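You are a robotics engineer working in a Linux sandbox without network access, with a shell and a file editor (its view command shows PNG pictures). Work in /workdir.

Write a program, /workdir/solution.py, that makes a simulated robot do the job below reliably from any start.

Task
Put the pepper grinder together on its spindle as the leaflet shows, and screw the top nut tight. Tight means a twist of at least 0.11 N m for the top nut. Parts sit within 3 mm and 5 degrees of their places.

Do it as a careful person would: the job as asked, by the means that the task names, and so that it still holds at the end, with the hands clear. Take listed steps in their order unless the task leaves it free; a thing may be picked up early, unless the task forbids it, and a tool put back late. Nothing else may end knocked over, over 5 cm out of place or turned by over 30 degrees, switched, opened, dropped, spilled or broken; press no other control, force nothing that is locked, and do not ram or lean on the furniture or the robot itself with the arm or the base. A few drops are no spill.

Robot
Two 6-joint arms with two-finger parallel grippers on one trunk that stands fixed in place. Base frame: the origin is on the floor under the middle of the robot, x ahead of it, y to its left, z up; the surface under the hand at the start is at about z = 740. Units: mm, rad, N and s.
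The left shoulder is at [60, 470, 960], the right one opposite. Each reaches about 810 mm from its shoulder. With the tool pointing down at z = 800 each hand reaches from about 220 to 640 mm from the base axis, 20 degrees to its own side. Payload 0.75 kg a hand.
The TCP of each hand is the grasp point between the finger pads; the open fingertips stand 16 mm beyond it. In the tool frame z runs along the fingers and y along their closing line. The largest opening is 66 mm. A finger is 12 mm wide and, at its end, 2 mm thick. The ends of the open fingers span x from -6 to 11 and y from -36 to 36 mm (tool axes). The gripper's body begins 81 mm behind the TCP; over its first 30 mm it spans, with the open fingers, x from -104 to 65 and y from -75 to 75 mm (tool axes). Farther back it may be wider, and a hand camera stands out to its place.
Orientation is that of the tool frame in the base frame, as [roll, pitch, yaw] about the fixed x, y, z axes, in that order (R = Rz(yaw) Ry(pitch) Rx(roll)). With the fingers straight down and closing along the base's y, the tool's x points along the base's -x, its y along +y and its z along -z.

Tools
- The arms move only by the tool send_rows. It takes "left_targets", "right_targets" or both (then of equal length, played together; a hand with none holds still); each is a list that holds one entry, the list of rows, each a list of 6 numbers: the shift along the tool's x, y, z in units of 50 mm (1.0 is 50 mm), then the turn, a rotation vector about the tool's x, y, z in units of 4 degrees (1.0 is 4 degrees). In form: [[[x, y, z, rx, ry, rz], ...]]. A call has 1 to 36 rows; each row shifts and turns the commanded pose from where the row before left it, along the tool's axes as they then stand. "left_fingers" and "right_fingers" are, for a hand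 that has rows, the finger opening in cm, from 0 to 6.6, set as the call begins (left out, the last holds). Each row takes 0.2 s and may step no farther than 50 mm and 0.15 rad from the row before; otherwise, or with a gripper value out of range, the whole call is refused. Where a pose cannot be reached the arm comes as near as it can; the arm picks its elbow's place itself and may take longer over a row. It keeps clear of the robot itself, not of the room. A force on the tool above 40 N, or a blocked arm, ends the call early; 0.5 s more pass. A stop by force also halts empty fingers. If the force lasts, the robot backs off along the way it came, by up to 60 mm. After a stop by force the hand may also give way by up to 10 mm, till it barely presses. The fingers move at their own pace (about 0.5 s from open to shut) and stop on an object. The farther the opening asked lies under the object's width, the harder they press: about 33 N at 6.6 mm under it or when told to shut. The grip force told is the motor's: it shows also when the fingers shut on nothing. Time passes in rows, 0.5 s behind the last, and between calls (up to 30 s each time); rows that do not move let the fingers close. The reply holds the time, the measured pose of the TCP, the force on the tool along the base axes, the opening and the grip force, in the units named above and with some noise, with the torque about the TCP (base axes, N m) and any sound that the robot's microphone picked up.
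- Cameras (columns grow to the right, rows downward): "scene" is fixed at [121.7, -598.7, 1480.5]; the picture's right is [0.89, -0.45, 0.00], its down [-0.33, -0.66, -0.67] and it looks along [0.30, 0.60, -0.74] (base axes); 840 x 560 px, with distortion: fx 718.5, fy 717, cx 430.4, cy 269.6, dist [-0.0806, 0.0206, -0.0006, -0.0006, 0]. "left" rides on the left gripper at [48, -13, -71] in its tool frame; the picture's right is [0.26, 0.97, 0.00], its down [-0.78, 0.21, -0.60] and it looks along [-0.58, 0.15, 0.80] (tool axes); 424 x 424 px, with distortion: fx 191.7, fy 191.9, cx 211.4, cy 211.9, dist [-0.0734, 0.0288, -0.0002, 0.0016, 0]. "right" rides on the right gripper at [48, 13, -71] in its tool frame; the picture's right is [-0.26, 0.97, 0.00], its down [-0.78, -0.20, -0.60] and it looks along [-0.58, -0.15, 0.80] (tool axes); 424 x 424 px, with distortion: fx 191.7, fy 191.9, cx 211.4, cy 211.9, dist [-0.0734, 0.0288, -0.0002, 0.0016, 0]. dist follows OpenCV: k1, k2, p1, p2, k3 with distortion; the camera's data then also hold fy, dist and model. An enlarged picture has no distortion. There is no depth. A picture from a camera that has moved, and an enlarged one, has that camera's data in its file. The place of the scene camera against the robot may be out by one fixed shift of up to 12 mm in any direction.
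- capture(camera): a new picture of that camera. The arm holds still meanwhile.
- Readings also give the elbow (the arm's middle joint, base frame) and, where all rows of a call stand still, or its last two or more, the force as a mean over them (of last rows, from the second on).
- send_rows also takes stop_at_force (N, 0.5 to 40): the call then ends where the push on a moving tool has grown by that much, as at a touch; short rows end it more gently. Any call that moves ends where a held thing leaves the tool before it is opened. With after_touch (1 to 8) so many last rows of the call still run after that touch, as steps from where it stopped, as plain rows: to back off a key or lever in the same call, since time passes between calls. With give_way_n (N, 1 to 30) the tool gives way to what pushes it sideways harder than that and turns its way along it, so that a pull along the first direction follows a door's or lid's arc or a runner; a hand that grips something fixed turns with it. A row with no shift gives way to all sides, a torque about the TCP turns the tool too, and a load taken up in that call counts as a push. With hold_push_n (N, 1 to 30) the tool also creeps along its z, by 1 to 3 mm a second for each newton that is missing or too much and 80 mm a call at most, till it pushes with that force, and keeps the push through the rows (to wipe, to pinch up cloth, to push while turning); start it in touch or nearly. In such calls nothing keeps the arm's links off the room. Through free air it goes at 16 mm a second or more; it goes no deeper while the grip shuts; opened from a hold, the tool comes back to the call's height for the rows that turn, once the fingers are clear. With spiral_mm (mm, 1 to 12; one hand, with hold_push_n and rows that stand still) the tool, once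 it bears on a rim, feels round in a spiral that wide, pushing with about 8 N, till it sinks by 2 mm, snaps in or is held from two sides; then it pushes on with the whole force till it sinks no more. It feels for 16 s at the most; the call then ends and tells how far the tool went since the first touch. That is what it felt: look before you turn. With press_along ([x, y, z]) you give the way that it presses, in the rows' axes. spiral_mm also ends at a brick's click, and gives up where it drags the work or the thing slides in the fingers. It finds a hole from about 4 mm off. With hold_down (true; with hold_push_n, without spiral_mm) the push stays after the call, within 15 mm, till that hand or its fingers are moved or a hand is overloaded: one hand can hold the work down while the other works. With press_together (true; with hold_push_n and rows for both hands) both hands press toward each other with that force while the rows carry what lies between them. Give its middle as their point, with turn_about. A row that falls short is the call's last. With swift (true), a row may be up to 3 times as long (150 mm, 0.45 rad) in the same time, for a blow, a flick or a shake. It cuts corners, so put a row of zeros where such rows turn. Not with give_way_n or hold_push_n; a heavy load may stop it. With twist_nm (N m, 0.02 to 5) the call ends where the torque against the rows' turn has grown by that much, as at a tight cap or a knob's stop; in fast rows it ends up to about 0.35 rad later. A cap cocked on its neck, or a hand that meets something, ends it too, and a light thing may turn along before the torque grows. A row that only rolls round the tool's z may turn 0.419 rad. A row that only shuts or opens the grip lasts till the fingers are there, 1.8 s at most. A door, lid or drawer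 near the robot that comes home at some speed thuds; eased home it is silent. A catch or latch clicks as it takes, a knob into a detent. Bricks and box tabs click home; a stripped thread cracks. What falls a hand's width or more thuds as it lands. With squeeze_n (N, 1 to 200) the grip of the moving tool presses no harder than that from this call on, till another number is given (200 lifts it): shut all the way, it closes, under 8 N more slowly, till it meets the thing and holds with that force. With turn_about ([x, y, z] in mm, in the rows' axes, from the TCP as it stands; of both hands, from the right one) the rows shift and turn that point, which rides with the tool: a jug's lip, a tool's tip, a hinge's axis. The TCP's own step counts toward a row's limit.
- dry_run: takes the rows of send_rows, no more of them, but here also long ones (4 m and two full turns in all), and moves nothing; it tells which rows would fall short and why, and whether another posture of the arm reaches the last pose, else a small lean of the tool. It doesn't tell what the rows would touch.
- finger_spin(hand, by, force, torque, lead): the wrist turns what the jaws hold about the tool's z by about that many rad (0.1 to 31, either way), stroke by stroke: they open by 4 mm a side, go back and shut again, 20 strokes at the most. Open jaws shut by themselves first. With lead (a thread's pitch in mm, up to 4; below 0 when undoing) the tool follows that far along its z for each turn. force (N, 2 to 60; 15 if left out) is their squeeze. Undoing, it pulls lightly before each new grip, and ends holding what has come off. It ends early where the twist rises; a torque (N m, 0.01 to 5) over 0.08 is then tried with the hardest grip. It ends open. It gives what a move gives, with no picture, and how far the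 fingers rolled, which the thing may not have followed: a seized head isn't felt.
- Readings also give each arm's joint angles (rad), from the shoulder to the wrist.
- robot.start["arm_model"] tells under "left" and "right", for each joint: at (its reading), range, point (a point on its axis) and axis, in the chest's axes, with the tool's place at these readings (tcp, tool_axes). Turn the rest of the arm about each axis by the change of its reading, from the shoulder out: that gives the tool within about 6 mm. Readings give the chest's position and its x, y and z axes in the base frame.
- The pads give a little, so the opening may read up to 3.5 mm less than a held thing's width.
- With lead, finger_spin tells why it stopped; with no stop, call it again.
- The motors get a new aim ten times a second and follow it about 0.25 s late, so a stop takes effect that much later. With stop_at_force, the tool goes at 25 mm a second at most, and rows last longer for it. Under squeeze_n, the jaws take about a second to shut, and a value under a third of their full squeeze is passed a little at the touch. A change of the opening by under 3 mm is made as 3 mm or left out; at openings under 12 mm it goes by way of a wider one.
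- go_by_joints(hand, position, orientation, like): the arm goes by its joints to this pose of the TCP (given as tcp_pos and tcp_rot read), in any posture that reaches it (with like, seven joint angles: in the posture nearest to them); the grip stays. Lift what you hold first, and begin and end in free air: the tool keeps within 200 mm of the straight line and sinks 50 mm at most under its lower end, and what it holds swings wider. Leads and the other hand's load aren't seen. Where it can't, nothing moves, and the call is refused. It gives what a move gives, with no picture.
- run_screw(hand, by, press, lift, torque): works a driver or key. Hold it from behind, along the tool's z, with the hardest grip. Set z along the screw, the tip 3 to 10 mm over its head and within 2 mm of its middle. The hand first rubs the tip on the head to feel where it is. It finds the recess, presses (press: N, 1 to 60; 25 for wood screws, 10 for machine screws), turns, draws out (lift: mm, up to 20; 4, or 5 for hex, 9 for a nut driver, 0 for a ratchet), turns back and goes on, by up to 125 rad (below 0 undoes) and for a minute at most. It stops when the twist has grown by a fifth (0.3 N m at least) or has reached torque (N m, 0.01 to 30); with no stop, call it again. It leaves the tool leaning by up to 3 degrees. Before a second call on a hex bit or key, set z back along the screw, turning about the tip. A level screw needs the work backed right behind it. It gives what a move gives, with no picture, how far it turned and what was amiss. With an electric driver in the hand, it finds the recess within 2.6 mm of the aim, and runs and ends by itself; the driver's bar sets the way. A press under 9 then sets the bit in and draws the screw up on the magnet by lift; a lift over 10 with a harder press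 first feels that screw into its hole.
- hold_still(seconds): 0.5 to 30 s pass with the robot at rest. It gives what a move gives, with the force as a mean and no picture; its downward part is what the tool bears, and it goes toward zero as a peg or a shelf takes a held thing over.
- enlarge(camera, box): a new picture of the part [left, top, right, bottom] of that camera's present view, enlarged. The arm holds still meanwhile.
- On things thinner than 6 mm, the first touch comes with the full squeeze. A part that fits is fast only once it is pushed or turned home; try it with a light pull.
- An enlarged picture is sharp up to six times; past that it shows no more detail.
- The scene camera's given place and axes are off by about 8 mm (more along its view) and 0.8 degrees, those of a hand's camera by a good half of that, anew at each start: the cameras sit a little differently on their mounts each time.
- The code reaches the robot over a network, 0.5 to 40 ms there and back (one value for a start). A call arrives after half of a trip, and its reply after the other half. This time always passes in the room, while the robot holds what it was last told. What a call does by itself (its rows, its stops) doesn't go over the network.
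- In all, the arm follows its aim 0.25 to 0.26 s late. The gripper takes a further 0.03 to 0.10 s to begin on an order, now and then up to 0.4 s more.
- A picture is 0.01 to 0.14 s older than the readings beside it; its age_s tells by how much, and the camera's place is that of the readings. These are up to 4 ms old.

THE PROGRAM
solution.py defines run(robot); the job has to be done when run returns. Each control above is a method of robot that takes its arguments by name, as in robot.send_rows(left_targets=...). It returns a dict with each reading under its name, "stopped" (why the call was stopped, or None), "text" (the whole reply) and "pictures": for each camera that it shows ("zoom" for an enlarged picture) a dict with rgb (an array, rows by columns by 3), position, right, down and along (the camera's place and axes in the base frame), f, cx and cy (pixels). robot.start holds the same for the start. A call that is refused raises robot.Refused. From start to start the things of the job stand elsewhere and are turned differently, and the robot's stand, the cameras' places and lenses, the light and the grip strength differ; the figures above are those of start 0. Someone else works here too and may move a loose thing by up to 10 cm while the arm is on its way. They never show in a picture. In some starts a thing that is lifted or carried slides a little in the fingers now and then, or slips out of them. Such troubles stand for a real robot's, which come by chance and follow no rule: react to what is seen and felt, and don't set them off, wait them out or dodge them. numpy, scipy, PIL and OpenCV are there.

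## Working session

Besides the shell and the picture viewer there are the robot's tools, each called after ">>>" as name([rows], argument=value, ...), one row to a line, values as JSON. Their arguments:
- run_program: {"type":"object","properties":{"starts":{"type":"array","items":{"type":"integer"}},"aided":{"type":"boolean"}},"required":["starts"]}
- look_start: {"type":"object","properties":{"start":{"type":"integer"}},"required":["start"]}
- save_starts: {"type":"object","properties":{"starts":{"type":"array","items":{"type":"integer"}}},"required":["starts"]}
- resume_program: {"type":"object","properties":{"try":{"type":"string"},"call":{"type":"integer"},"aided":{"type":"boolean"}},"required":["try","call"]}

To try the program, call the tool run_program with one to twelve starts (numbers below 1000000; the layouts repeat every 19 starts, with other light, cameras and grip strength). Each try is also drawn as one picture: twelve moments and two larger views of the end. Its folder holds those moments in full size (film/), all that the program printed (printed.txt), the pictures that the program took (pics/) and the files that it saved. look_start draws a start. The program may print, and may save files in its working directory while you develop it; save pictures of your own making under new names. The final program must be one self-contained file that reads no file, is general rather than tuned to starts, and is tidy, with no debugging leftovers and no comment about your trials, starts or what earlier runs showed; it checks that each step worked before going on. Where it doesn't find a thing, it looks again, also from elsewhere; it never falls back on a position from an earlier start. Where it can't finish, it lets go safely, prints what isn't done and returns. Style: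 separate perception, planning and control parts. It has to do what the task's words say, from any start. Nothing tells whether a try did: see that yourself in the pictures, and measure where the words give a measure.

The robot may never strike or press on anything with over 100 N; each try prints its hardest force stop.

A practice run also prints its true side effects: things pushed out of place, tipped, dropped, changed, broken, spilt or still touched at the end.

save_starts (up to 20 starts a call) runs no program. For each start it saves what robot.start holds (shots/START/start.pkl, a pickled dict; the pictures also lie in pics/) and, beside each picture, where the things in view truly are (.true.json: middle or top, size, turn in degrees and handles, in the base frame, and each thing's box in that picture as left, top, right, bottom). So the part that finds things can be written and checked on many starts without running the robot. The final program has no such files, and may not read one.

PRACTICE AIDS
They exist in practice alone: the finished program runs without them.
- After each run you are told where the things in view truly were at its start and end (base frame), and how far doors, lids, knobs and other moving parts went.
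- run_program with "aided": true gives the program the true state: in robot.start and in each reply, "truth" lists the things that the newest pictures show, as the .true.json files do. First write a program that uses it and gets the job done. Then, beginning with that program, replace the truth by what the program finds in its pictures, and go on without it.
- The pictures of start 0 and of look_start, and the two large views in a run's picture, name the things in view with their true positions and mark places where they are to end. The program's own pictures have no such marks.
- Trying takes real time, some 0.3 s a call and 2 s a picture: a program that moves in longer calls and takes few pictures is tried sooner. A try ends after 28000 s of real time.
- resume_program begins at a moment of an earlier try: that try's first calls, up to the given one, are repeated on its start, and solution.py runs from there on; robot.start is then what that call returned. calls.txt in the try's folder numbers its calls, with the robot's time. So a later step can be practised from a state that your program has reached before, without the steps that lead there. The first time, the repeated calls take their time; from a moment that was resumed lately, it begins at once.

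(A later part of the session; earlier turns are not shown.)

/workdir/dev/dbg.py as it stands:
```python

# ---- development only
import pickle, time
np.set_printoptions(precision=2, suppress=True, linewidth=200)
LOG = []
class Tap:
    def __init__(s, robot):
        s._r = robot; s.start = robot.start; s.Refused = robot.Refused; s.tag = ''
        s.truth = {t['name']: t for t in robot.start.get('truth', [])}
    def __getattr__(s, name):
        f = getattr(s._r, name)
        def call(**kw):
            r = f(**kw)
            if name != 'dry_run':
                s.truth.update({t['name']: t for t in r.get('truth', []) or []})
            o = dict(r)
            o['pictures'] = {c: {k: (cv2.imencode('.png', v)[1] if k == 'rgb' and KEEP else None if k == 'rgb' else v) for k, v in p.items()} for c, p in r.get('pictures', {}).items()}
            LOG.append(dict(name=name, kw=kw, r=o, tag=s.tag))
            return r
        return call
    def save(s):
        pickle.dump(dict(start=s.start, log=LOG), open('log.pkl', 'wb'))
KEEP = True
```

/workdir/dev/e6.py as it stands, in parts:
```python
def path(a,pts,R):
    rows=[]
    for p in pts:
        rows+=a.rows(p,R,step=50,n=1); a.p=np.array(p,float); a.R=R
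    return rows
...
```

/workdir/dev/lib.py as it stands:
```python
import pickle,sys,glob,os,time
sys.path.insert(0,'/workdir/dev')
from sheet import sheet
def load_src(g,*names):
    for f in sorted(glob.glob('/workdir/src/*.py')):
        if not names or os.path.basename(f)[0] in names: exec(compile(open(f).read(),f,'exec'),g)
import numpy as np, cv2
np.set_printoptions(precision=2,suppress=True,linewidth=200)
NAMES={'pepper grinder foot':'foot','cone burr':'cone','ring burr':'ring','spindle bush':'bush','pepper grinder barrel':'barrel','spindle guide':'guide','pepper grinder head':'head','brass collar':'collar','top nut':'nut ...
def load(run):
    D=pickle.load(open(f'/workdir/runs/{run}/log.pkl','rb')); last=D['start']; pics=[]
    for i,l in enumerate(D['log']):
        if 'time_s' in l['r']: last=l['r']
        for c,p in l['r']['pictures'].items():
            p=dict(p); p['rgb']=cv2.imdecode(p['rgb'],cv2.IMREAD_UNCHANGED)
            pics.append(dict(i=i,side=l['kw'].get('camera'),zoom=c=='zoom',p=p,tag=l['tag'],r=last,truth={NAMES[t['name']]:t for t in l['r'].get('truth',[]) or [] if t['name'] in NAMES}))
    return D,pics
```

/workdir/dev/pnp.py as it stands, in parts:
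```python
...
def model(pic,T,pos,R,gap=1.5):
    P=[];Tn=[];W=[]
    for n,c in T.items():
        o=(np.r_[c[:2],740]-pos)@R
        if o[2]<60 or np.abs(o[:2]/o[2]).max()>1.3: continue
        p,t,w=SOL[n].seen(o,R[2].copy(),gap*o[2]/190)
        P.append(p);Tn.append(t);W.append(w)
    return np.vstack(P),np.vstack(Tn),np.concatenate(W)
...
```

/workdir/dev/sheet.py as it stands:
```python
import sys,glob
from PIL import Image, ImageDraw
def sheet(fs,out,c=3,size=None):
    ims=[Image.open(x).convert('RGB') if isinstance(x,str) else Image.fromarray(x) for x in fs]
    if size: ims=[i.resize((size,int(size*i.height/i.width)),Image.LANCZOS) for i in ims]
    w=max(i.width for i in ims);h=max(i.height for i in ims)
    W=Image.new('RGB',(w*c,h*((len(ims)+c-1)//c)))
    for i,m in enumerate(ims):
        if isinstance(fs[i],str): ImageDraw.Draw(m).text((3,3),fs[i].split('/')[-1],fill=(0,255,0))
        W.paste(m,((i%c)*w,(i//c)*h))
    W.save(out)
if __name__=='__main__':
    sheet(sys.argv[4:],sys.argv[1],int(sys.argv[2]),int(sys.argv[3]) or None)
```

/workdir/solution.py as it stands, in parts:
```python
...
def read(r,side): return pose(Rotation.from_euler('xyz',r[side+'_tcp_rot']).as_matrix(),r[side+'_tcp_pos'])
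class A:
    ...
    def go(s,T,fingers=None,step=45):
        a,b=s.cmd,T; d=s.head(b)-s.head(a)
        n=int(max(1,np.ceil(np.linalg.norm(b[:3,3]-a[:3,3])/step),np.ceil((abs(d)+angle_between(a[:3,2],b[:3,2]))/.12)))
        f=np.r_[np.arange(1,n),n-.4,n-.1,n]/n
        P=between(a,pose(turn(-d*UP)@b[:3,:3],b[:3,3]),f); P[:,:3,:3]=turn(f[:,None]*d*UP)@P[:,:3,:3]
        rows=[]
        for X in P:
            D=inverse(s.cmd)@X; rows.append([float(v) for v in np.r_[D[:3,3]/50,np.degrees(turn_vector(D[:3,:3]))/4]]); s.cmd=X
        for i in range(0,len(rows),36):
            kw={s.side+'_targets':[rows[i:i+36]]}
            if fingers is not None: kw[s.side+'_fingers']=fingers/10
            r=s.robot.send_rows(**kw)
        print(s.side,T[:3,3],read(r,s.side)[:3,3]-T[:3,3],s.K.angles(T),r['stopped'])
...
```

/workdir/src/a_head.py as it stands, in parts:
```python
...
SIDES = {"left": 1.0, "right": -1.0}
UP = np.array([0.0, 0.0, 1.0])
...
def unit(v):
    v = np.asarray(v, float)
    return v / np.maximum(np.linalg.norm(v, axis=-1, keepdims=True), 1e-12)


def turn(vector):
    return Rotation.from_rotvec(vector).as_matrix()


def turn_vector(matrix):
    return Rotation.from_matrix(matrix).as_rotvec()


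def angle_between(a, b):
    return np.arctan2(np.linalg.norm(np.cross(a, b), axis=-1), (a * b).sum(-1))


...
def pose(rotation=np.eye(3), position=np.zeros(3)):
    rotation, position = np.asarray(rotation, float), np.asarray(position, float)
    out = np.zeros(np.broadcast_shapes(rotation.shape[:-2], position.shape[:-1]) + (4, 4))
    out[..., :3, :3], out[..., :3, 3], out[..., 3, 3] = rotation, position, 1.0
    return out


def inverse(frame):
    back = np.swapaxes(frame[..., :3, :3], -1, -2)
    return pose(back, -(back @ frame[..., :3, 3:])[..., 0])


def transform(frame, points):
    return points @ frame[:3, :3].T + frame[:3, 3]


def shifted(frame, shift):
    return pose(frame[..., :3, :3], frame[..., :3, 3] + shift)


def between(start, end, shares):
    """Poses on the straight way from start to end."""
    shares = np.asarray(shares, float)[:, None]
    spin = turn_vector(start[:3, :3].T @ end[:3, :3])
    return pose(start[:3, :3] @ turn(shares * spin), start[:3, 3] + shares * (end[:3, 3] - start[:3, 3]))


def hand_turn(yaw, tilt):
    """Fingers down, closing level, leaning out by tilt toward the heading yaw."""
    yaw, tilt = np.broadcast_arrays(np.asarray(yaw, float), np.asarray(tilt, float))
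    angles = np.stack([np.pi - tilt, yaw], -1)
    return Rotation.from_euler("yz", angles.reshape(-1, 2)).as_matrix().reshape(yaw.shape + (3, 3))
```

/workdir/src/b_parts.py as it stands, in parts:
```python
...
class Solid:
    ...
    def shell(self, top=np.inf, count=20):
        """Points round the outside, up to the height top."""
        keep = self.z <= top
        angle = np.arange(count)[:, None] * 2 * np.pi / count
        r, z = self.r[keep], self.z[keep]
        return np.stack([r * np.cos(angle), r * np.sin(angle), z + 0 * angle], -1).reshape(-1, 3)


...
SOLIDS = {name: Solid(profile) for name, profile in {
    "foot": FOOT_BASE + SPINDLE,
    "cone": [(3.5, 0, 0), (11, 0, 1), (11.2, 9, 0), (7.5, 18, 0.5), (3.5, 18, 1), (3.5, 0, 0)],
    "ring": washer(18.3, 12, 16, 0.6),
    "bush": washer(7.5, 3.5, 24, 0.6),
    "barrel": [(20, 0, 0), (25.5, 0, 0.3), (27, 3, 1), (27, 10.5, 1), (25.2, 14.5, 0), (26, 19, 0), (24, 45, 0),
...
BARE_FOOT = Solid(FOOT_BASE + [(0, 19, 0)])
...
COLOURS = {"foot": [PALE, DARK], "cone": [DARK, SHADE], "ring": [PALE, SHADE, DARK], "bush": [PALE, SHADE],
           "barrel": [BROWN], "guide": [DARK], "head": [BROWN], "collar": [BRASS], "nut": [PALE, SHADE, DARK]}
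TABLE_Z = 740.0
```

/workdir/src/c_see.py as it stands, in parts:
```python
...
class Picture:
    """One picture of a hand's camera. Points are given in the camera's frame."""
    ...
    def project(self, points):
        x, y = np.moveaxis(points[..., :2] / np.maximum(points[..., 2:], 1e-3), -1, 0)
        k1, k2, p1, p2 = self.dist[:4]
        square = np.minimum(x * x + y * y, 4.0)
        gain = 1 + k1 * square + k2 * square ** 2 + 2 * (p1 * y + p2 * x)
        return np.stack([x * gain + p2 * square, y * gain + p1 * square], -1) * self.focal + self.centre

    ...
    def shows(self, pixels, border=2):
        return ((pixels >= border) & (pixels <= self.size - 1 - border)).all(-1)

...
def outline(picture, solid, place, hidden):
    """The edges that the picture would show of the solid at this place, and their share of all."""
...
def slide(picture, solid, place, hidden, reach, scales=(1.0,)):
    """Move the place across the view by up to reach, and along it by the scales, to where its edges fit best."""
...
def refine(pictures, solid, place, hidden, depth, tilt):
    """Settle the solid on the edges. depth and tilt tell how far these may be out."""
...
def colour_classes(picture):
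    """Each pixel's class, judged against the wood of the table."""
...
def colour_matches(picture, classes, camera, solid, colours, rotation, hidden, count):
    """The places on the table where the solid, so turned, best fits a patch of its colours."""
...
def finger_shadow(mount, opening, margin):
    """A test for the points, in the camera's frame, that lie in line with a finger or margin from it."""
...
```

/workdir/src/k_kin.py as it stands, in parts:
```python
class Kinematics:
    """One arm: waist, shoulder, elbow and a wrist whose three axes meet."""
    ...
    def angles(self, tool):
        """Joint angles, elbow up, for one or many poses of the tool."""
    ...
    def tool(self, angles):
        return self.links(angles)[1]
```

View /workdir/view/a.png

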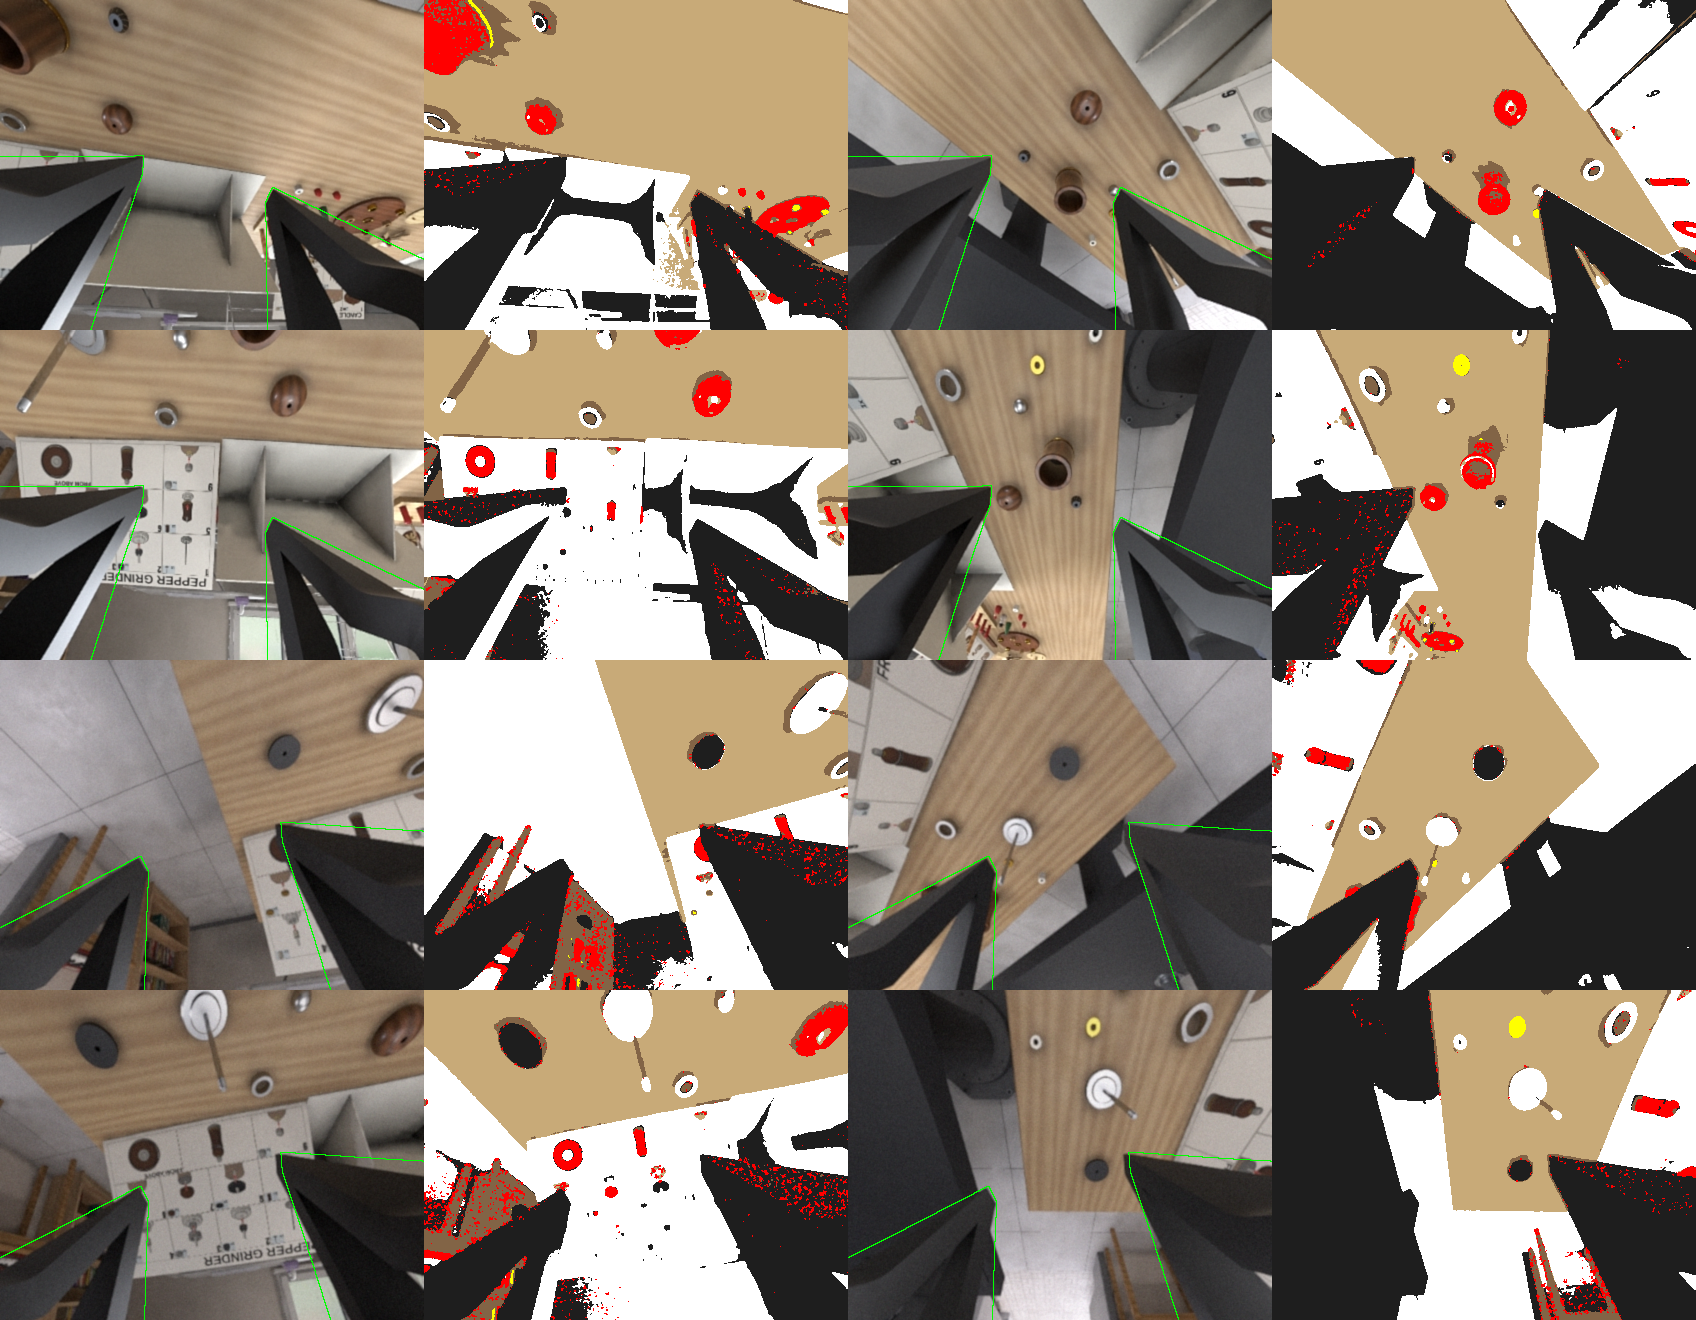

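```bash
cd /workdir; cat > dev/t_det.py <<'E'
import sys; sys.path.insert(0,'/workdir/dev')
from lib import *
load_src(globals(),'a','b','c','k')
MO=pickle.load(open('dev/mounts.pkl','rb'))
rows=[];t0=time.time()
for s in map(int,sys.argv[1:]):
    D,P=load(f'010_start{s}'); L=pickle.load(open(f'runs/010_start{s}/pnp.pkl','rb'))
    for p in [p for p in P if p['tag']=='survey']:
        pic=Picture(p['p']); C=colour_classes(pic); m=MO[s,p['side']]
        K=Kinematics(D['start']['arm_model'][p['side']],np.array(D['start']['chest position']))
        true=K.tool(K.angles(pic.reported@inverse(m['M']))+m['x'][:6]/57.3)@m['mount']
        hid=finger_shadow(m['M'],66,0.05); T=L[max(L)]['T']
        for n,so in SOLIDS.items():
            so=BARE_FOOT if n=='foot' else so
            for k,(sc,pl) in enumerate(colour_matches(pic,C,pic.reported,so,COLOURS[n],np.eye(3),hid,4)):
                pl=inverse(pic.reported)@pl; d=np.linalg.norm(pl[:3,3])
                pl=slide(pic,so,pl,hid,3+so.radius*.3,(.88,.94,1,1.06,1.12)); f=refine([pic],so,pl,hid,.05*d,.06)
                c=transform(f.place,np.array([0,0,so.height/2])); u=pic.project(c)
                who='-'
                for nn,cc in T.items():
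                    X=transform(inverse(true),np.array([cc[0],cc[1],749.5 if nn=='foot' else cc[2]]))
                    if np.linalg.norm(unit(X)-unit(c))*np.linalg.norm(X)<8: who=nn
                rows.append((s,p['i'],n,who,k,sc,f.score,u))
print(time.time()-t0)
pickle.dump(rows,open(f'/tmp/det{sys.argv[1]}.pkl','wb'))
E
python3 dev/t_det.py 0 1 2 3 4 & python3 dev/t_det.py 5 6 7 8 9; wait
python3 - <<'E'
import pickle,numpy as np,collections
np.set_printoptions(precision=2,suppress=True,linewidth=200)
R=pickle.load(open('/tmp/det0.pkl','rb'))+pickle.load(open('/tmp/det5.pkl','rb'))
for n in 'foot cone ring bush barrel guide head collar nut'.split():
    a=np.array([r[5:7] for r in R if r[2]==n and r[3]==n]); b=[r for r in R if r[2]==n and r[3]!=n]
    print(n,len(a),np.percentile(a,[5,25,50],axis=0).T.ravel(),np.percentile(a.prod(1),[5,25,50]))
    for w in set(r[3] for r in b):
        v=np.array([r[5]*r[6] for r in b if r[3]==w]); 
        if v.max()>.25: print('     ',w,len(v),np.percentile(v,[50,90,100]))
E
```

```text
88.39119529724121
89.79879260063171
foot 115 [0.78 1.   1.   0.49 0.54 0.58] [0.4  0.52 0.57]
      - 246 [0.07 0.11 0.43]
      ring 90 [0.17 0.24 0.31]
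      guide 91 [0.35 0.45 0.46]
cone 91 [0.55 0.75 0.94 0.64 0.7  0.74] [0.42 0.56 0.67]
      - 493 [0.21 0.31 0.45]
      nut 31 [0.28 0.36 0.43]
      ring 19 [0.25 0.34 0.38]
      guide 3 [0.29 0.29 0.29]
ring 104 [0.72 1.   1.   0.51 0.69 0.76] [0.41 0.68 0.76]
      - 318 [0.17 0.27 0.59]
      nut 52 [0.19 0.23 0.28]
      cone 48 [0.19 0.24 0.35]
      guide 69 [0.41 0.49 0.53]
      barrel 5 [0.23 0.27 0.28]
      foot 33 [0.26 0.44 0.47]
bush 81 [0.87 0.94 0.97 0.52 0.6  0.66] [0.48 0.59 0.63]
      - 421 [0.26 0.36 0.51]
      nut 100 [0.44 0.52 0.6 ]
      cone 15 [0.37 0.42 0.43]
      ring 22 [0.36 0.41 0.5 ]
      barrel 1 [0.37 0.37 0.37]
barrel 111 [0.3  0.61 0.79 0.43 0.64 0.69] [0.2  0.4  0.53]
      - 224 [0.11 0.21 0.29]
      head 7 [0.23 0.35 0.35]
guide 95 [0.45 0.94 1.   0.55 0.81 0.85] [0.2  0.77 0.84]
      - 58 [0.09 0.2  0.4 ]
      foot 5 [0.21 0.35 0.36]
head 95 [0.56 0.83 0.92 0.71 0.8  0.86] [0.41 0.7  0.76]
      - 247 [0.24 0.37 0.68]
collar 119 [0.47 0.94 1.   0.54 0.66 0.73] [0.33 0.61 0.71]
nut 99 [0.94 1.   1.   0.55 0.63 0.7 ] [0.52 0.61 0.7 ]
      - 321 [0.29 0.43 0.67]
      cone 93 [0.89 0.95 0.97]
      bush 77 [0.44 0.53 0.62]
      ring 46 [0.36 0.52 0.64]
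      barrel 4 [0.27 0.39 0.41]
```

```bash
cd /workdir; python3 - <<'E'
s=open('src/a_head.py').read()
s+='''

def reported_pose(reply, side):
    return pose(Rotation.from_euler("xyz", reply[side + "_tcp_rot"]).as_matrix(), reply[side + "_tcp_pos"])
'''
open('src/a_head.py','w').write(s)
E
git init -q 2>/dev/null; mv src/k_kin.py src/a_kin.py
cat > dev/e8.py <<'E'
class A:
    def __init__(s,robot,side):
        s.robot,s.side=robot,side; s.K=Kinematics(robot.start['arm_model'][side],np.array(robot.start['chest position'])); s.cmd=reported_pose(robot.start,side)
        s.M=inverse(s.cmd)@Picture(robot.start['pictures'][side]).reported
    def head(s,T):
        w=s.K.angles(T)[0]; return w+(np.arctan2(-T[0,1],T[1,1])-w+np.pi)%(2*np.pi)-np.pi
    def go(s,T,fingers=None,step=45,**more):
        a,b=s.cmd,T; d=s.head(b)-s.head(a)
        n=int(max(1,np.ceil(np.linalg.norm(b[:3,3]-a[:3,3])/step),np.ceil((abs(d)+angle_between(a[:3,2],b[:3,2]))/.12)))
        f=np.r_[np.arange(1,n),n-.4,n-.1,n]/n
        P=between(a,pose(turn(-d*UP)@b[:3,:3],b[:3,3]),f); P[:,:3,:3]=turn(f[:,None]*d*UP)@P[:,:3,:3]
        rows=[]
        for X in P:
            D=inverse(s.cmd)@X; rows.append([float(v) for v in np.r_[D[:3,3]/50,np.degrees(turn_vector(D[:3,:3]))/4]]); s.cmd=X
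        for i in range(0,len(rows),36):
            kw={s.side+'_targets':[rows[i:i+36]]}
            if fingers is not None: kw[s.side+'_fingers']=fingers/10
            r=s.robot.send_rows(**kw,**more)
        return r
def run(robot):
    robot=Tap(robot)
    arms={s:A(robot,s) for s in SIDES}
    for s,a in arms.items():
        a.go(pose(a.cmd[:3,:3],[a.cmd[0,3]-20,a.cmd[1,3]+SIDES[s]*30,1040])); a.go(pose(hand_turn(0,0),[280,SIDES[s]*450,1050]))
    for s,a in arms.items():
        g=SIDES[s]
        for i,(x,y,z,yaw,tilt) in enumerate([(340,330,1030,0,15),(440,300,1030,-90,5),(430,200,1030,-150,0),(390,0,1030,-50,20),(380,100,1030,-10,28),(320,90,1030,0,0),(340,80,1030,70,0),(330,150,960,-20,35)]):
            a.go(pose(hand_turn(g*np.radians(yaw),np.radians(tilt)),[x,g*y,z]))
            robot.tag='survey'; pic=Picture(robot.capture(camera=s)['pictures'][s]); C=colour_classes(pic); hid=finger_shadow(a.M,66,.05)
            c=[]
            for n,so in SOLIDS.items():
                so=BARE_FOOT if n=='foot' else so
                for sc,pl in colour_matches(pic,C,pic.reported,so,COLOURS[n],np.eye(3),hid,3):
                    pl=inverse(pic.reported)@pl; d=np.linalg.norm(pl[:3,3])
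                    pl=slide(pic,so,pl,hid,3+so.radius*.3,(.88,.94,1,1.06,1.12)); f=refine([pic],so,pl,hid,.05*d,.06)
                    c.append((sc*f.score,pic.project(transform(f.place,so.shell()))))
            done=[]
            for sc,u in sorted(c,key=lambda c:-c[0]):
                m=(u.min(0)+u.max(0))/2; h=min(max(35,(u.max(0)-u.min(0)).max()/2+10),200)
                if sc<.36 or any((np.abs(m-m2)+h-h2).max()<max(12,0) for m2,h2 in done): continue
                m=np.clip(m,h,423-h); done.append((m,h))
                robot.tag='zoom'; robot.enlarge(camera=s,box=[int(v) for v in (*(m-h),*(m+h))])
        a.go(shifted(a.cmd,[0,0,80])); a.go(pose(hand_turn(0,0),[280,g*450,1050]))
    robot.save()
E
cat > dev/mk.sh <<'E'
#!/bin/bash
# mk.sh extra... : solution.py = src + extras
cd /workdir; cat src/*.py "$@" > solution.py; python3 -c "import ast;ast.parse(open('solution.py').read())"; wc -l solution.py
E
chmod +x dev/mk.sh; dev/mk.sh dev/dbg.py dev/e8.py; sed -i "s/load_src(globals(),'a','b','c','k')/load_src(globals())/" dev/t_det.py
```

```text
505 solution.py
```

>>> run_program(starts=[10,11,12,14,16,17], aided=true)

```text
start 10: the program ran to its end; ended at 76 s after 133 calls; force stops 0; side effects: none; picture: runs/011_start10/film.png
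truly, at the start (base frame, mm): pepper grinder foot middle [380.0, 135.0, 823.0], turned 50.0 degrees; cone burr middle [409.0, 30.0, 749.0], turned -81.0 degrees; ring burr middle [331.0, -215.0, 748.0], turned 85.0 degrees; spindle bush middle [478.0, 43.0, 752.0], turned 119.0 degrees; pepper grinder barrel middle [449.0, 274.0, 787.0], turned 95.0 degrees; spindle guide middle [428.0, -216.0, 747.0], turned 142.0 degrees; pepper grinder head middle [476.0, -102.0, 756.0], turned -128.0 degrees; brass collar middle [394.0, -125.0, 744.0], turned -149.0 degrees; top nut middle [329.0, -76.0, 750.0], turned 103.0 degrees; leaflet middle [674.0, -115.0, 873.0], turned -90.0 degrees
truly, at the end (base frame, mm): pepper grinder foot middle [380.0, 135.0, 823.0], turned 50.0 degrees; cone burr middle [409.0, 30.0, 749.0], turned -81.0 degrees; ring burr middle [331.0, -215.0, 748.0], turned 85.0 degrees; spindle bush middle [478.0, 43.0, 752.0], turned 119.0 degrees; pepper grinder barrel middle [449.0, 274.0, 787.0], turned 95.0 degrees; spindle guide middle [428.0, -216.0, 747.0], turned 142.0 degrees; pepper grinder head middle [476.0, -102.0, 756.0], turned -128.0 degrees; brass collar middle [394.0, -125.0, 744.0], turned -149.0 degrees; top nut middle [329.0, -76.0, 750.0], turned 103.0 degrees

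start 11: the program ran to its end; ended at 81 s after 133 calls; force stops 0; side effects: none; picture: runs/011_start11/film.png
truly, at the start (base frame, mm): pepper grinder foot middle [429.0, 18.0, 823.0], turned 94.0 degrees; cone burr middle [354.0, 116.0, 749.0], turned -3.0 degrees; ring burr middle [331.0, -205.0, 748.0], turned -64.0 degrees; spindle bush middle [438.0, 168.0, 752.0], turned 38.0 degrees; pepper grinder barrel middle [416.0, 239.0, 787.0], turned 176.0 degrees; spindle guide middle [453.0, -69.0, 747.0], turned -119.0 degrees; pepper grinder head middle [524.0, 306.0, 756.0], turned 79.0 degrees; brass collar middle [489.0, 154.0, 744.0], turned -25.0 degrees; top nut middle [461.0, 93.0, 750.0], turned -100.0 degrees; leaflet middle [674.0, -15.0, 873.0], turned -90.0 degrees; leaflet middle [666.0, 410.0, 873.0], turned 90.0 degrees
truly, at the end (base frame, mm): pepper grinder foot middle [429.0, 18.0, 823.0], turned 94.0 degrees; cone burr middle [354.0, 116.0, 749.0], turned -3.0 degrees; ring burr middle [331.0, -205.0, 748.0], turned -64.0 degrees; spindle bush middle [438.0, 168.0, 752.0], turned 38.0 degrees; pepper grinder barrel middle [416.0, 239.0, 787.0], turned 176.0 degrees; spindle guide middle [453.0, -69.0, 747.0], turned -119.0 degrees; pepper grinder head middle [524.0, 306.0, 756.0], turned 79.0 degrees; brass collar middle [489.0, 154.0, 744.0], turned -25.0 degrees; top nut middle [461.0, 93.0, 750.0], turned -100.0 degrees

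start 12: the program ran to its end; ended at 76 s after 102 calls; force stops 0; side effects: none; picture: runs/011_start12/film.png
truly, at the start (base frame, mm): pepper grinder foot middle [310.0, 104.0, 823.0], turned 166.0 degrees; cone burr middle [264.0, -336.0, 749.0], turned 45.0 degrees; ring burr middle [306.0, 24.0, 748.0], turned -128.0 degrees; spindle bush middle [286.0, -44.0, 752.0], turned -12.0 degrees; pepper grinder barrel middle [292.0, 226.0, 787.0], turned -23.0 degrees; spindle guide middle [417.0, -290.0, 747.0], turned -62.0 degrees; pepper grinder head middle [403.0, -19.0, 756.0], turned -15.0 degrees; brass collar middle [384.0, -174.0, 744.0], turned -34.0 degrees; top nut middle [307.0, -163.0, 750.0], turned 102.0 degrees; leaflet middle [574.0, -165.0, 873.0], turned -90.0 degrees; leaflet middle [566.0, 260.0, 873.0], turned 90.0 degrees
truly, at the end (base frame, mm): pepper grinder foot middle [310.0, 104.0, 823.0], turned 166.0 degrees; cone burr middle [264.0, -336.0, 749.0], turned 45.0 degrees; pepper grinder barrel middle [292.0, 226.0, 787.0], turned -23.0 degrees; spindle guide middle [417.0, -290.0, 747.0], turned -62.0 degrees; pepper grinder head middle [403.0, -19.0, 756.0], turned -15.0 degrees; brass collar middle [384.0, -174.0, 744.0], turned -34.0 degrees; top nut middle [307.0, -163.0, 750.0], turned 102.0 degrees; leaflet middle [566.0, 260.0, 873.0], turned 90.0 degrees; wooden gnome middle [560.0, 576.0, 766.0], turned 90.0 degrees; wooden snowman middle [560.0, 638.0, 763.0], turned 90.0 degrees

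start 14: the program ran to its end; ended at 75 s after 118 calls; force stops 0; side effects: none; picture: runs/011_start14/film.png
truly, at the start (base frame, mm): pepper grinder foot middle [463.0, 100.0, 823.0], turned 67.0 degrees; cone burr middle [470.0, 367.0, 749.0], turned 43.0 degrees; ring burr middle [290.0, -25.0, 748.0], turned -84.0 degrees; spindle bush middle [278.0, 182.0, 752.0], turned -63.0 degrees; pepper grinder barrel middle [429.0, 291.0, 787.0], turned 97.0 degrees; spindle guide middle [423.0, -53.0, 747.0], turned 159.0 degrees; pepper grinder head middle [337.0, 120.0, 756.0], turned -110.0 degrees; brass collar middle [321.0, -178.0, 744.0], turned -96.0 degrees; top nut middle [271.0, 80.0, 750.0], turned -159.0 degrees; leaflet middle [624.0, -15.0, 873.0], turned -90.0 degrees; leaflet middle [616.0, 410.0, 873.0], turned 90.0 degrees
truly, at the end (base frame, mm): pepper grinder foot middle [463.0, 100.0, 823.0], turned 67.0 degrees; cone burr middle [470.0, 367.0, 749.0], turned 43.0 degrees; ring burr middle [290.0, -25.0, 748.0], turned -84.0 degrees; spindle bush middle [278.0, 182.0, 752.0], turned -63.0 degrees; pepper grinder barrel middle [429.0, 291.0, 787.0], turned 97.0 degrees; spindle guide middle [423.0, -53.0, 747.0], turned 159.0 degrees; pepper grinder head middle [337.0, 120.0, 756.0], turned -110.0 degrees; brass collar middle [321.0, -178.0, 744.0], turned -96.0 degrees; top nut middle [271.0, 80.0, 750.0], turned -159.0 degrees; leaflet middle [616.0, 410.0, 873.0], turned 90.0 degrees

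start 16: the program ran to its end; ended at 78 s after 132 calls; force stops 0; side effects: none; picture: runs/011_start16/film.png
truly, at the start (base frame, mm): pepper grinder foot middle [303.0, 270.0, 823.0], turned 146.0 degrees; cone burr middle [380.0, -62.0, 749.0], turned -6.0 degrees; ring burr middle [477.0, 55.0, 748.0], turned 173.0 degrees; spindle bush middle [409.0, 73.0, 752.0], turned 159.0 degrees; pepper grinder barrel middle [396.0, 182.0, 787.0], turned -135.0 degrees; spindle guide middle [359.0, -179.0, 747.0], turned -2.0 degrees; pepper grinder head middle [288.0, -16.0, 756.0], turned -135.0 degrees; brass collar middle [416.0, -105.0, 744.0], turned -147.0 degrees; top nut middle [287.0, -92.0, 750.0], turned -60.0 degrees; leaflet middle [624.0, -65.0, 873.0], turned -90.0 degrees; leaflet middle [616.0, 360.0, 873.0], turned 90.0 degrees
truly, at the end (base frame, mm): pepper grinder foot middle [303.0, 270.0, 823.0], turned 146.0 degrees; cone burr middle [380.0, -62.0, 749.0], turned -6.0 degrees; ring burr middle [477.0, 55.0, 748.0], turned 173.0 degrees; spindle bush middle [409.0, 73.0, 752.0], turned 159.0 degrees; pepper grinder barrel middle [396.0, 182.0, 787.0], turned -135.0 degrees; spindle guide middle [359.0, -179.0, 747.0], turned -2.0 degrees; pepper grinder head middle [288.0, -16.0, 756.0], turned -135.0 degrees; brass collar middle [416.0, -105.0, 744.0], turned -147.0 degrees; top nut middle [287.0, -92.0, 750.0], turned -60.0 degrees; leaflet middle [616.0, 360.0, 873.0], turned 90.0 degrees

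start 17: the program ran to its end; ended at 80 s after 120 calls; force stops 0; side effects: none; picture: runs/011_start17/film.png
truly, at the start (base frame, mm): pepper grinder foot middle [290.0, 213.0, 823.0], turned 167.0 degrees; cone burr middle [304.0, 131.0, 749.0], turned -37.0 degrees; ring burr middle [398.0, -45.0, 748.0], turned -9.0 degrees; spindle bush middle [361.0, 338.0, 752.0], turned -144.0 degrees; pepper grinder barrel middle [416.0, 276.0, 787.0], turned 61.0 degrees; spindle guide middle [467.0, 50.0, 747.0], turned -142.0 degrees; pepper grinder head middle [281.0, 387.0, 756.0], turned -29.0 degrees; brass collar middle [409.0, 177.0, 744.0], turned -88.0 degrees; top nut middle [393.0, -147.0, 750.0], turned -167.0 degrees; leaflet middle [616.0, 460.0, 873.0], turned 90.0 degrees; leaflet middle [624.0, 35.0, 873.0], turned -90.0 degrees
truly, at the end (base frame, mm): pepper grinder foot middle [290.0, 213.0, 823.0], turned 167.0 degrees; cone burr middle [304.0, 131.0, 749.0], turned -37.0 degrees; ring burr middle [398.0, -45.0, 748.0], turned -9.0 degrees; spindle bush middle [361.0, 338.0, 752.0], turned -144.0 degrees; pepper grinder barrel middle [416.0, 276.0, 787.0], turned 61.0 degrees; spindle guide middle [467.0, 50.0, 747.0], turned -142.0 degrees; pepper grinder head middle [281.0, 387.0, 756.0], turned -29.0 degrees; brass collar middle [409.0, 177.0, 744.0], turned -88.0 degrees; top nut middle [393.0, -147.0, 750.0], turned -167.0 degrees; leaflet middle [616.0, 460.0, 873.0], turned 90.0 degrees
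```

```bash
cd /workdir; cat > /tmp/v.py <<'E'
import sys; sys.path.insert(0,'/workdir/dev')
from lib import *
D,P=load('011_start11')
S=[p['p']['rgb'] for p in P if p['tag']=='zoom'][:48]
print(set(s.shape for s in S))
sheet(S,'view/a.png',8,200)
E
python3 /tmp/v.py
```

```text
{(424, 424, 3)}
```

View /workdir/view/a.png

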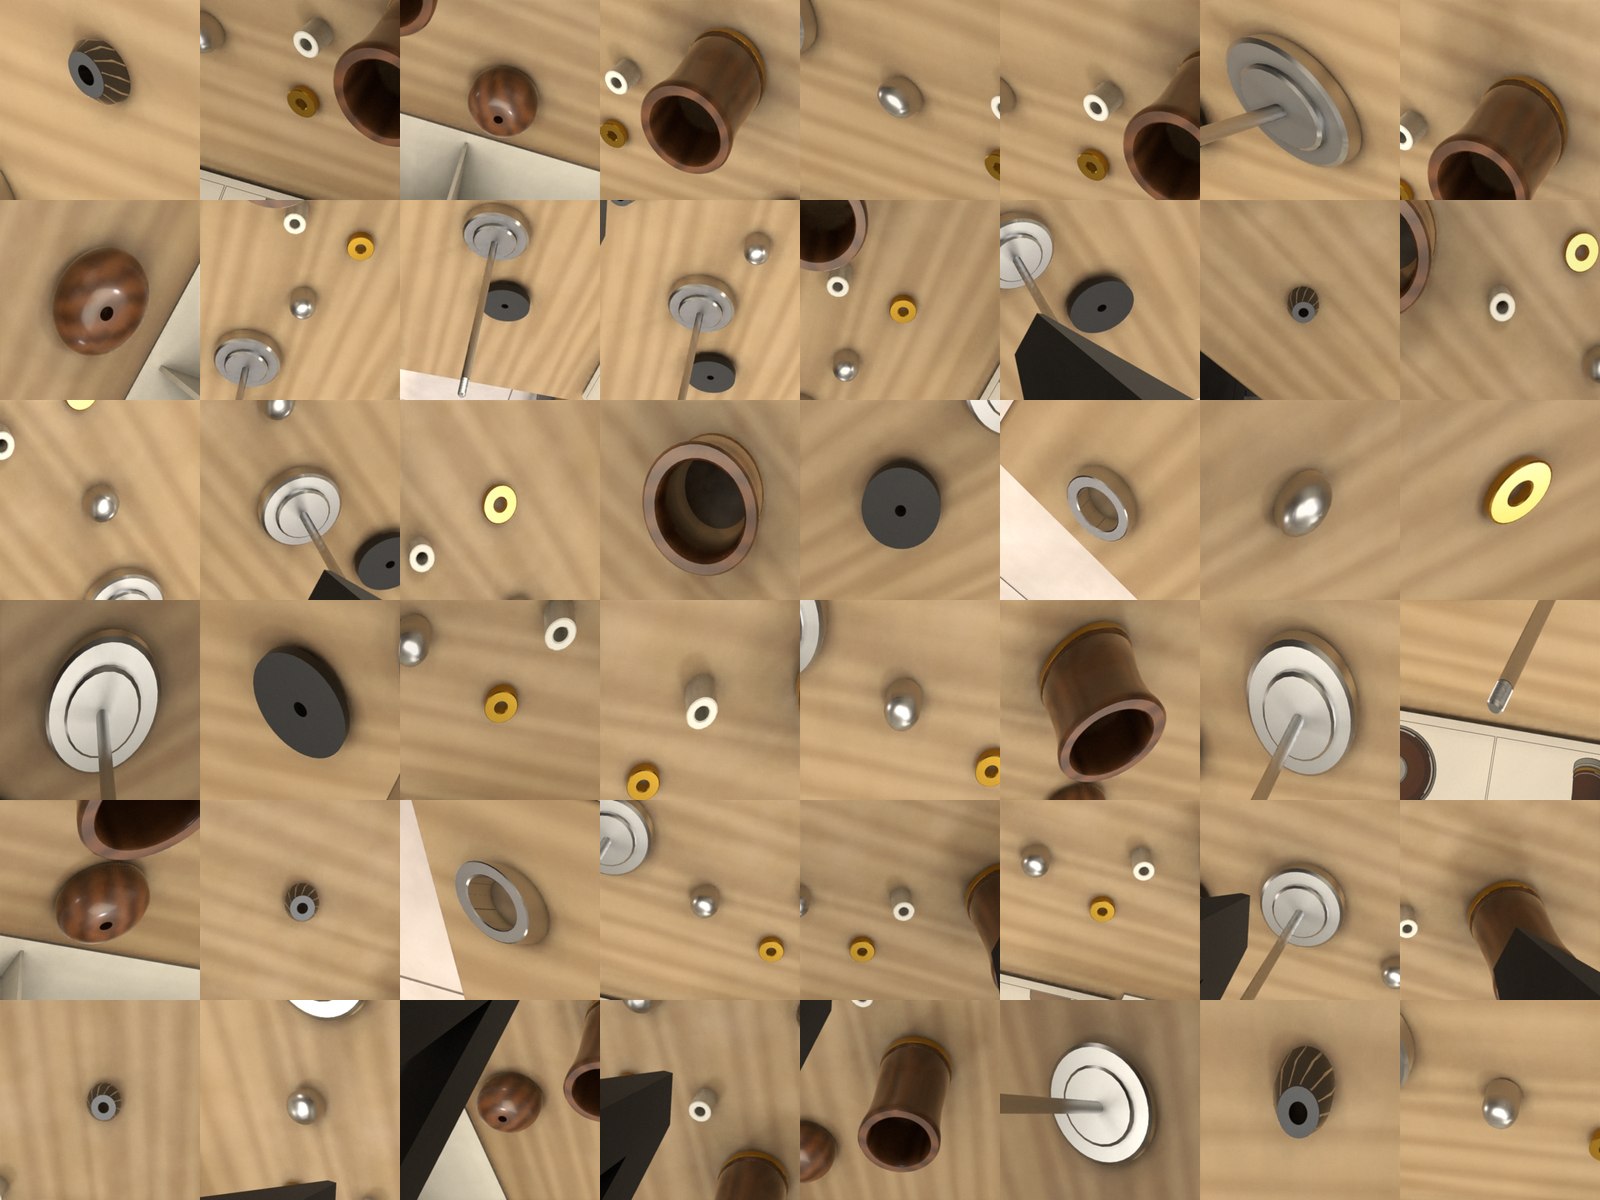

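```bash
cd /workdir; sed -i 's/"nut": \[PALE, SHADE, DARK\]/"nut": [PALE, SHADE]/' src/b_parts.py
cat > src/d_world.py <<'E'


# ======================================================================================
# Perception: where the arms, the cameras and the parts truly are
# ======================================================================================

class ArmModel:
    """An arm's geometry with its errors: six joint offsets, and the camera's shift and turn on its mount."""

    SPREAD = np.r_[np.radians([1.5, 1.5, 1.5, 4, 3, 4]), 5, 5, 5, np.radians([0.4, 0.4, 0.4])]

    def __init__(self, start, side):
        self.kinematics = Kinematics(start["arm_model"][side], np.array(start["chest position"]))
        self.given_mount = inverse(reported_pose(start, side)) @ Picture(start["pictures"][side]).reported
        self.errors = np.zeros(12)

    @property
    def mount(self):
        return pose(turn(self.errors[9:]) @ self.given_mount[:3, :3], self.given_mount[:3, 3] + self.errors[6:9])

    def tool(self, motor_angles):
        return self.kinematics.tool(motor_angles + self.errors[:6])

    def motor_angles(self, tool):
        return self.kinematics.angles(tool) - self.errors[:6]


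class View:
    """What a hand's camera sees from where the hand stands now. Places are in the base frame."""

    def __init__(self, robot, side, model, opening):
        self.robot, self.side, self.model, self.opening = robot, side, model, opening
        self.wide = Picture(robot.capture(camera=side)["pictures"][side])
        self.angles = model.kinematics.angles(self.wide.reported @ inverse(model.given_mount))
        self.classes = colour_classes(self.wide)
        self.zooms = []

    @property
    def tool(self):
        return self.model.tool(self.angles)

    @property
    def camera(self):
        return self.tool @ self.model.mount

    def fingers(self, margin=0.02):
        return finger_shadow(self.model.mount, self.opening, margin)

    def zoom(self, points):
        """An enlarged picture of these points of the camera's frame."""
        pixels = np.clip(self.wide.project(points), 0, self.wide.size - 1)
        half = np.clip(np.ptp(pixels, axis=0).max() / 2 + 8, 35, self.wide.size.min() / 2 - 1)
        for size, picture in self.zooms:
            if size < 1.3 * half and picture.shows(picture.project(points), 12).all():
                return picture
        middle = np.clip((pixels.min(0) + pixels.max(0)) / 2, half, self.wide.size - 1 - half)
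        box = [int(edge) for edge in (*(middle - half), *(middle + half))]
        self.zooms.append((half, Picture(self.robot.enlarge(camera=self.side, box=box)["pictures"]["zoom"])))
        return self.zooms[-1][1]

    def search(self, names, doubt, rotations=(np.eye(3),)):
        """All parts of these names that are seen on the table, as (name, fit in the camera's frame).
        doubt is the share by which the camera's aim and distances may be out."""
        camera, hidden = self.camera, self.fingers(0.02 + doubt / 2)
        scales = 1 + doubt * np.linspace(-2, 2, 5)
        rough = []
        for name in names:
            solid = BARE_FOOT if name == "foot" else SOLIDS[name]
            matches = [match for rotation in rotations for match in colour_matches(
                self.wide, self.classes, camera, solid, COLOURS[name], rotation, hidden, 4)]
            for colour, place in sorted(matches, key=lambda match: -match[0])[:4 + len(rotations)]:
                place = slide(self.wide, solid, inverse(camera) @ place, hidden, 3 + 0.3 * solid.radius, scales)
                fit = refine([self.wide], solid, place, hidden, doubt * np.linalg.norm(place[:3, 3]), doubt)
                if colour * fit.score > 0.36:
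                    rough.append((name, solid, colour, fit.place))
        close = []
        for name, solid, colour, place in rough:
            zoom = self.zoom(transform(place, solid.shell()))
            place = slide(zoom, solid, place, hidden, 2.5, 1 + doubt * np.linspace(-1.5, 1.5, 7))
            fit = refine([zoom], solid, place, hidden, doubt * np.linalg.norm(place[:3, 3]) / 2, doubt / 2)
            close.append((name, solid, fit._replace(score=fit.score * np.sqrt(colour))))
        found = []
        for name, solid, fit in sorted(close, key=lambda entry: -entry[2].score):
            sight = unit(transform(fit.place, UP * solid.height / 2))
            size = solid.radius / np.linalg.norm(fit.place[:3, 3])
            if fit.score > MIN_FIND and all(angle_between(sight, other) > 0.8 * max(size, big) for _, _, other, big in found):
                found.append((name, fit, sight, size))
        return [entry[:2] for entry in found]


MIN_FIND = 0.4
E
cat > dev/replay.py <<'E'
import sys; sys.path.insert(0,'/workdir/dev')
from lib import *
load_src(globals())
class Fake:
    def __init__(s,p): s.p=p
    def capture(s,camera): return dict(pictures={camera:s.p['p']})
class RView(View):
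    def __init__(s,p,zs,model,opening=66):
        View.__init__(s,Fake(p),p['side'],model,opening); s.zs=[Picture(z['p']) for z in zs]; s.rec=p
    def zoom(s,points):
        best=max(s.zs+[s.wide],key=lambda z:z.focal[0]*z.shows(z.project(points)).mean()**6)
        return best
def views(run,tag=None):
    D,P=load(run); M={s:ArmModel(D['start'],s) for s in SIDES}; V=[]
    for i,p in enumerate(P):
        if p['zoom'] or (tag and not p['tag'].startswith(tag)): continue
        zs=[]
        for z in P[i+1:]:
            if not z['zoom']: break
            zs.append(z)
        V.append(RView(p,zs,M[p['side']],p['r'][p['side']+'_opening']))
    T={NAMES[t['name']]:np.array(t['centre']) for t in D['start']['truth'] if t['name'] in NAMES}
    for p in P:
        for n,t in p['truth'].items(): T.setdefault(n,np.array(t['centre']))
    return D,M,V,T
def draw(pic,solid,place,hidden=lambda p:np.zeros(len(p),bool),im=None,col=(0,255,0),k=1):
    if im is None: im=cv2.resize(pic.rgb.astype(np.uint8),None,fx=k,fy=k,interpolation=cv2.INTER_CUBIC)
    for u,v in (outline(pic,solid,place,hidden).pixels+.5)*k-.5: cv2.circle(im,(int(u*16),int(v*16)),12,col,-1,cv2.LINE_AA,4)
    return im
E
cat > dev/t_search.py <<'E'
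exec(open('/workdir/dev/replay.py').read())
MIN_FIND=0.2
for run in sys.argv[1:]:
    t0=time.time(); D,M,V,T=views(run); out=[]
    for k,v in enumerate(V):
        for n,f in v.search(SOLIDS,0.06):
            out.append((k,n,tuple(f),(v.camera@f.place)[:2,3]-T[n][:2]))
    pickle.dump(out,open(f'/tmp/{run}.pkl','wb')); print(run,time.time()-t0)
E
export OMP_NUM_THREADS=1; python3 dev/t_search.py 011_start1{0,1,2} & python3 dev/t_search.py 011_start1{4,6,7}; wait
cat > /tmp/s.py <<'E'
import pickle,numpy as np,glob
np.set_printoptions(precision=2,suppress=True,linewidth=200)
R=sum((pickle.load(open(f,'rb')) for f in glob.glob('/tmp/011_*.pkl')),[])
for n in 'foot cone ring bush barrel guide head collar nut'.split():
    a=np.array([(r[2][1],np.linalg.norm(r[3])) for r in R if r[1]==n]); g=a[:,1]<55
    print(n,g.sum(),np.percentile(a[g,0],[0,10,50,90]),'false',np.sort(a[~g,0])[::-1][:8],(~g).sum())
E
python3 /tmp/s.py
```

```text
011_start10 11.652688026428223
011_start11 11.690991401672363
011_start12 9.425724983215332
011_start14 11.503218412399292
011_start16 11.226154088973999
011_start17 10.915847778320312
foot 54 [0.54 0.62 0.72 0.78] false [0.49] 1
cone 33 [0.31 0.49 0.63 0.78] false [0.25] 1
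ring 49 [0.47 0.59 0.66 0.73] false [] 0
bush 53 [0.41 0.51 0.64 0.72] false [0.46 0.4  0.38 0.37 0.36 0.35 0.34 0.34] 19
barrel 40 [0.31 0.36 0.44 0.63] false [] 0
guide 67 [0.45 0.76 0.88 0.93] false [] 0
head 47 [0.34 0.42 0.51 0.64] false [0.41 0.39 0.35 0.34 0.34 0.32 0.31 0.31] 15
collar 55 [0.23 0.63 0.76 0.84] false [] 0
nut 43 [0.26 0.38 0.44 0.63] false [0.74 0.72 0.68 0.67 0.66 0.62 0.61 0.6 ] 37
```

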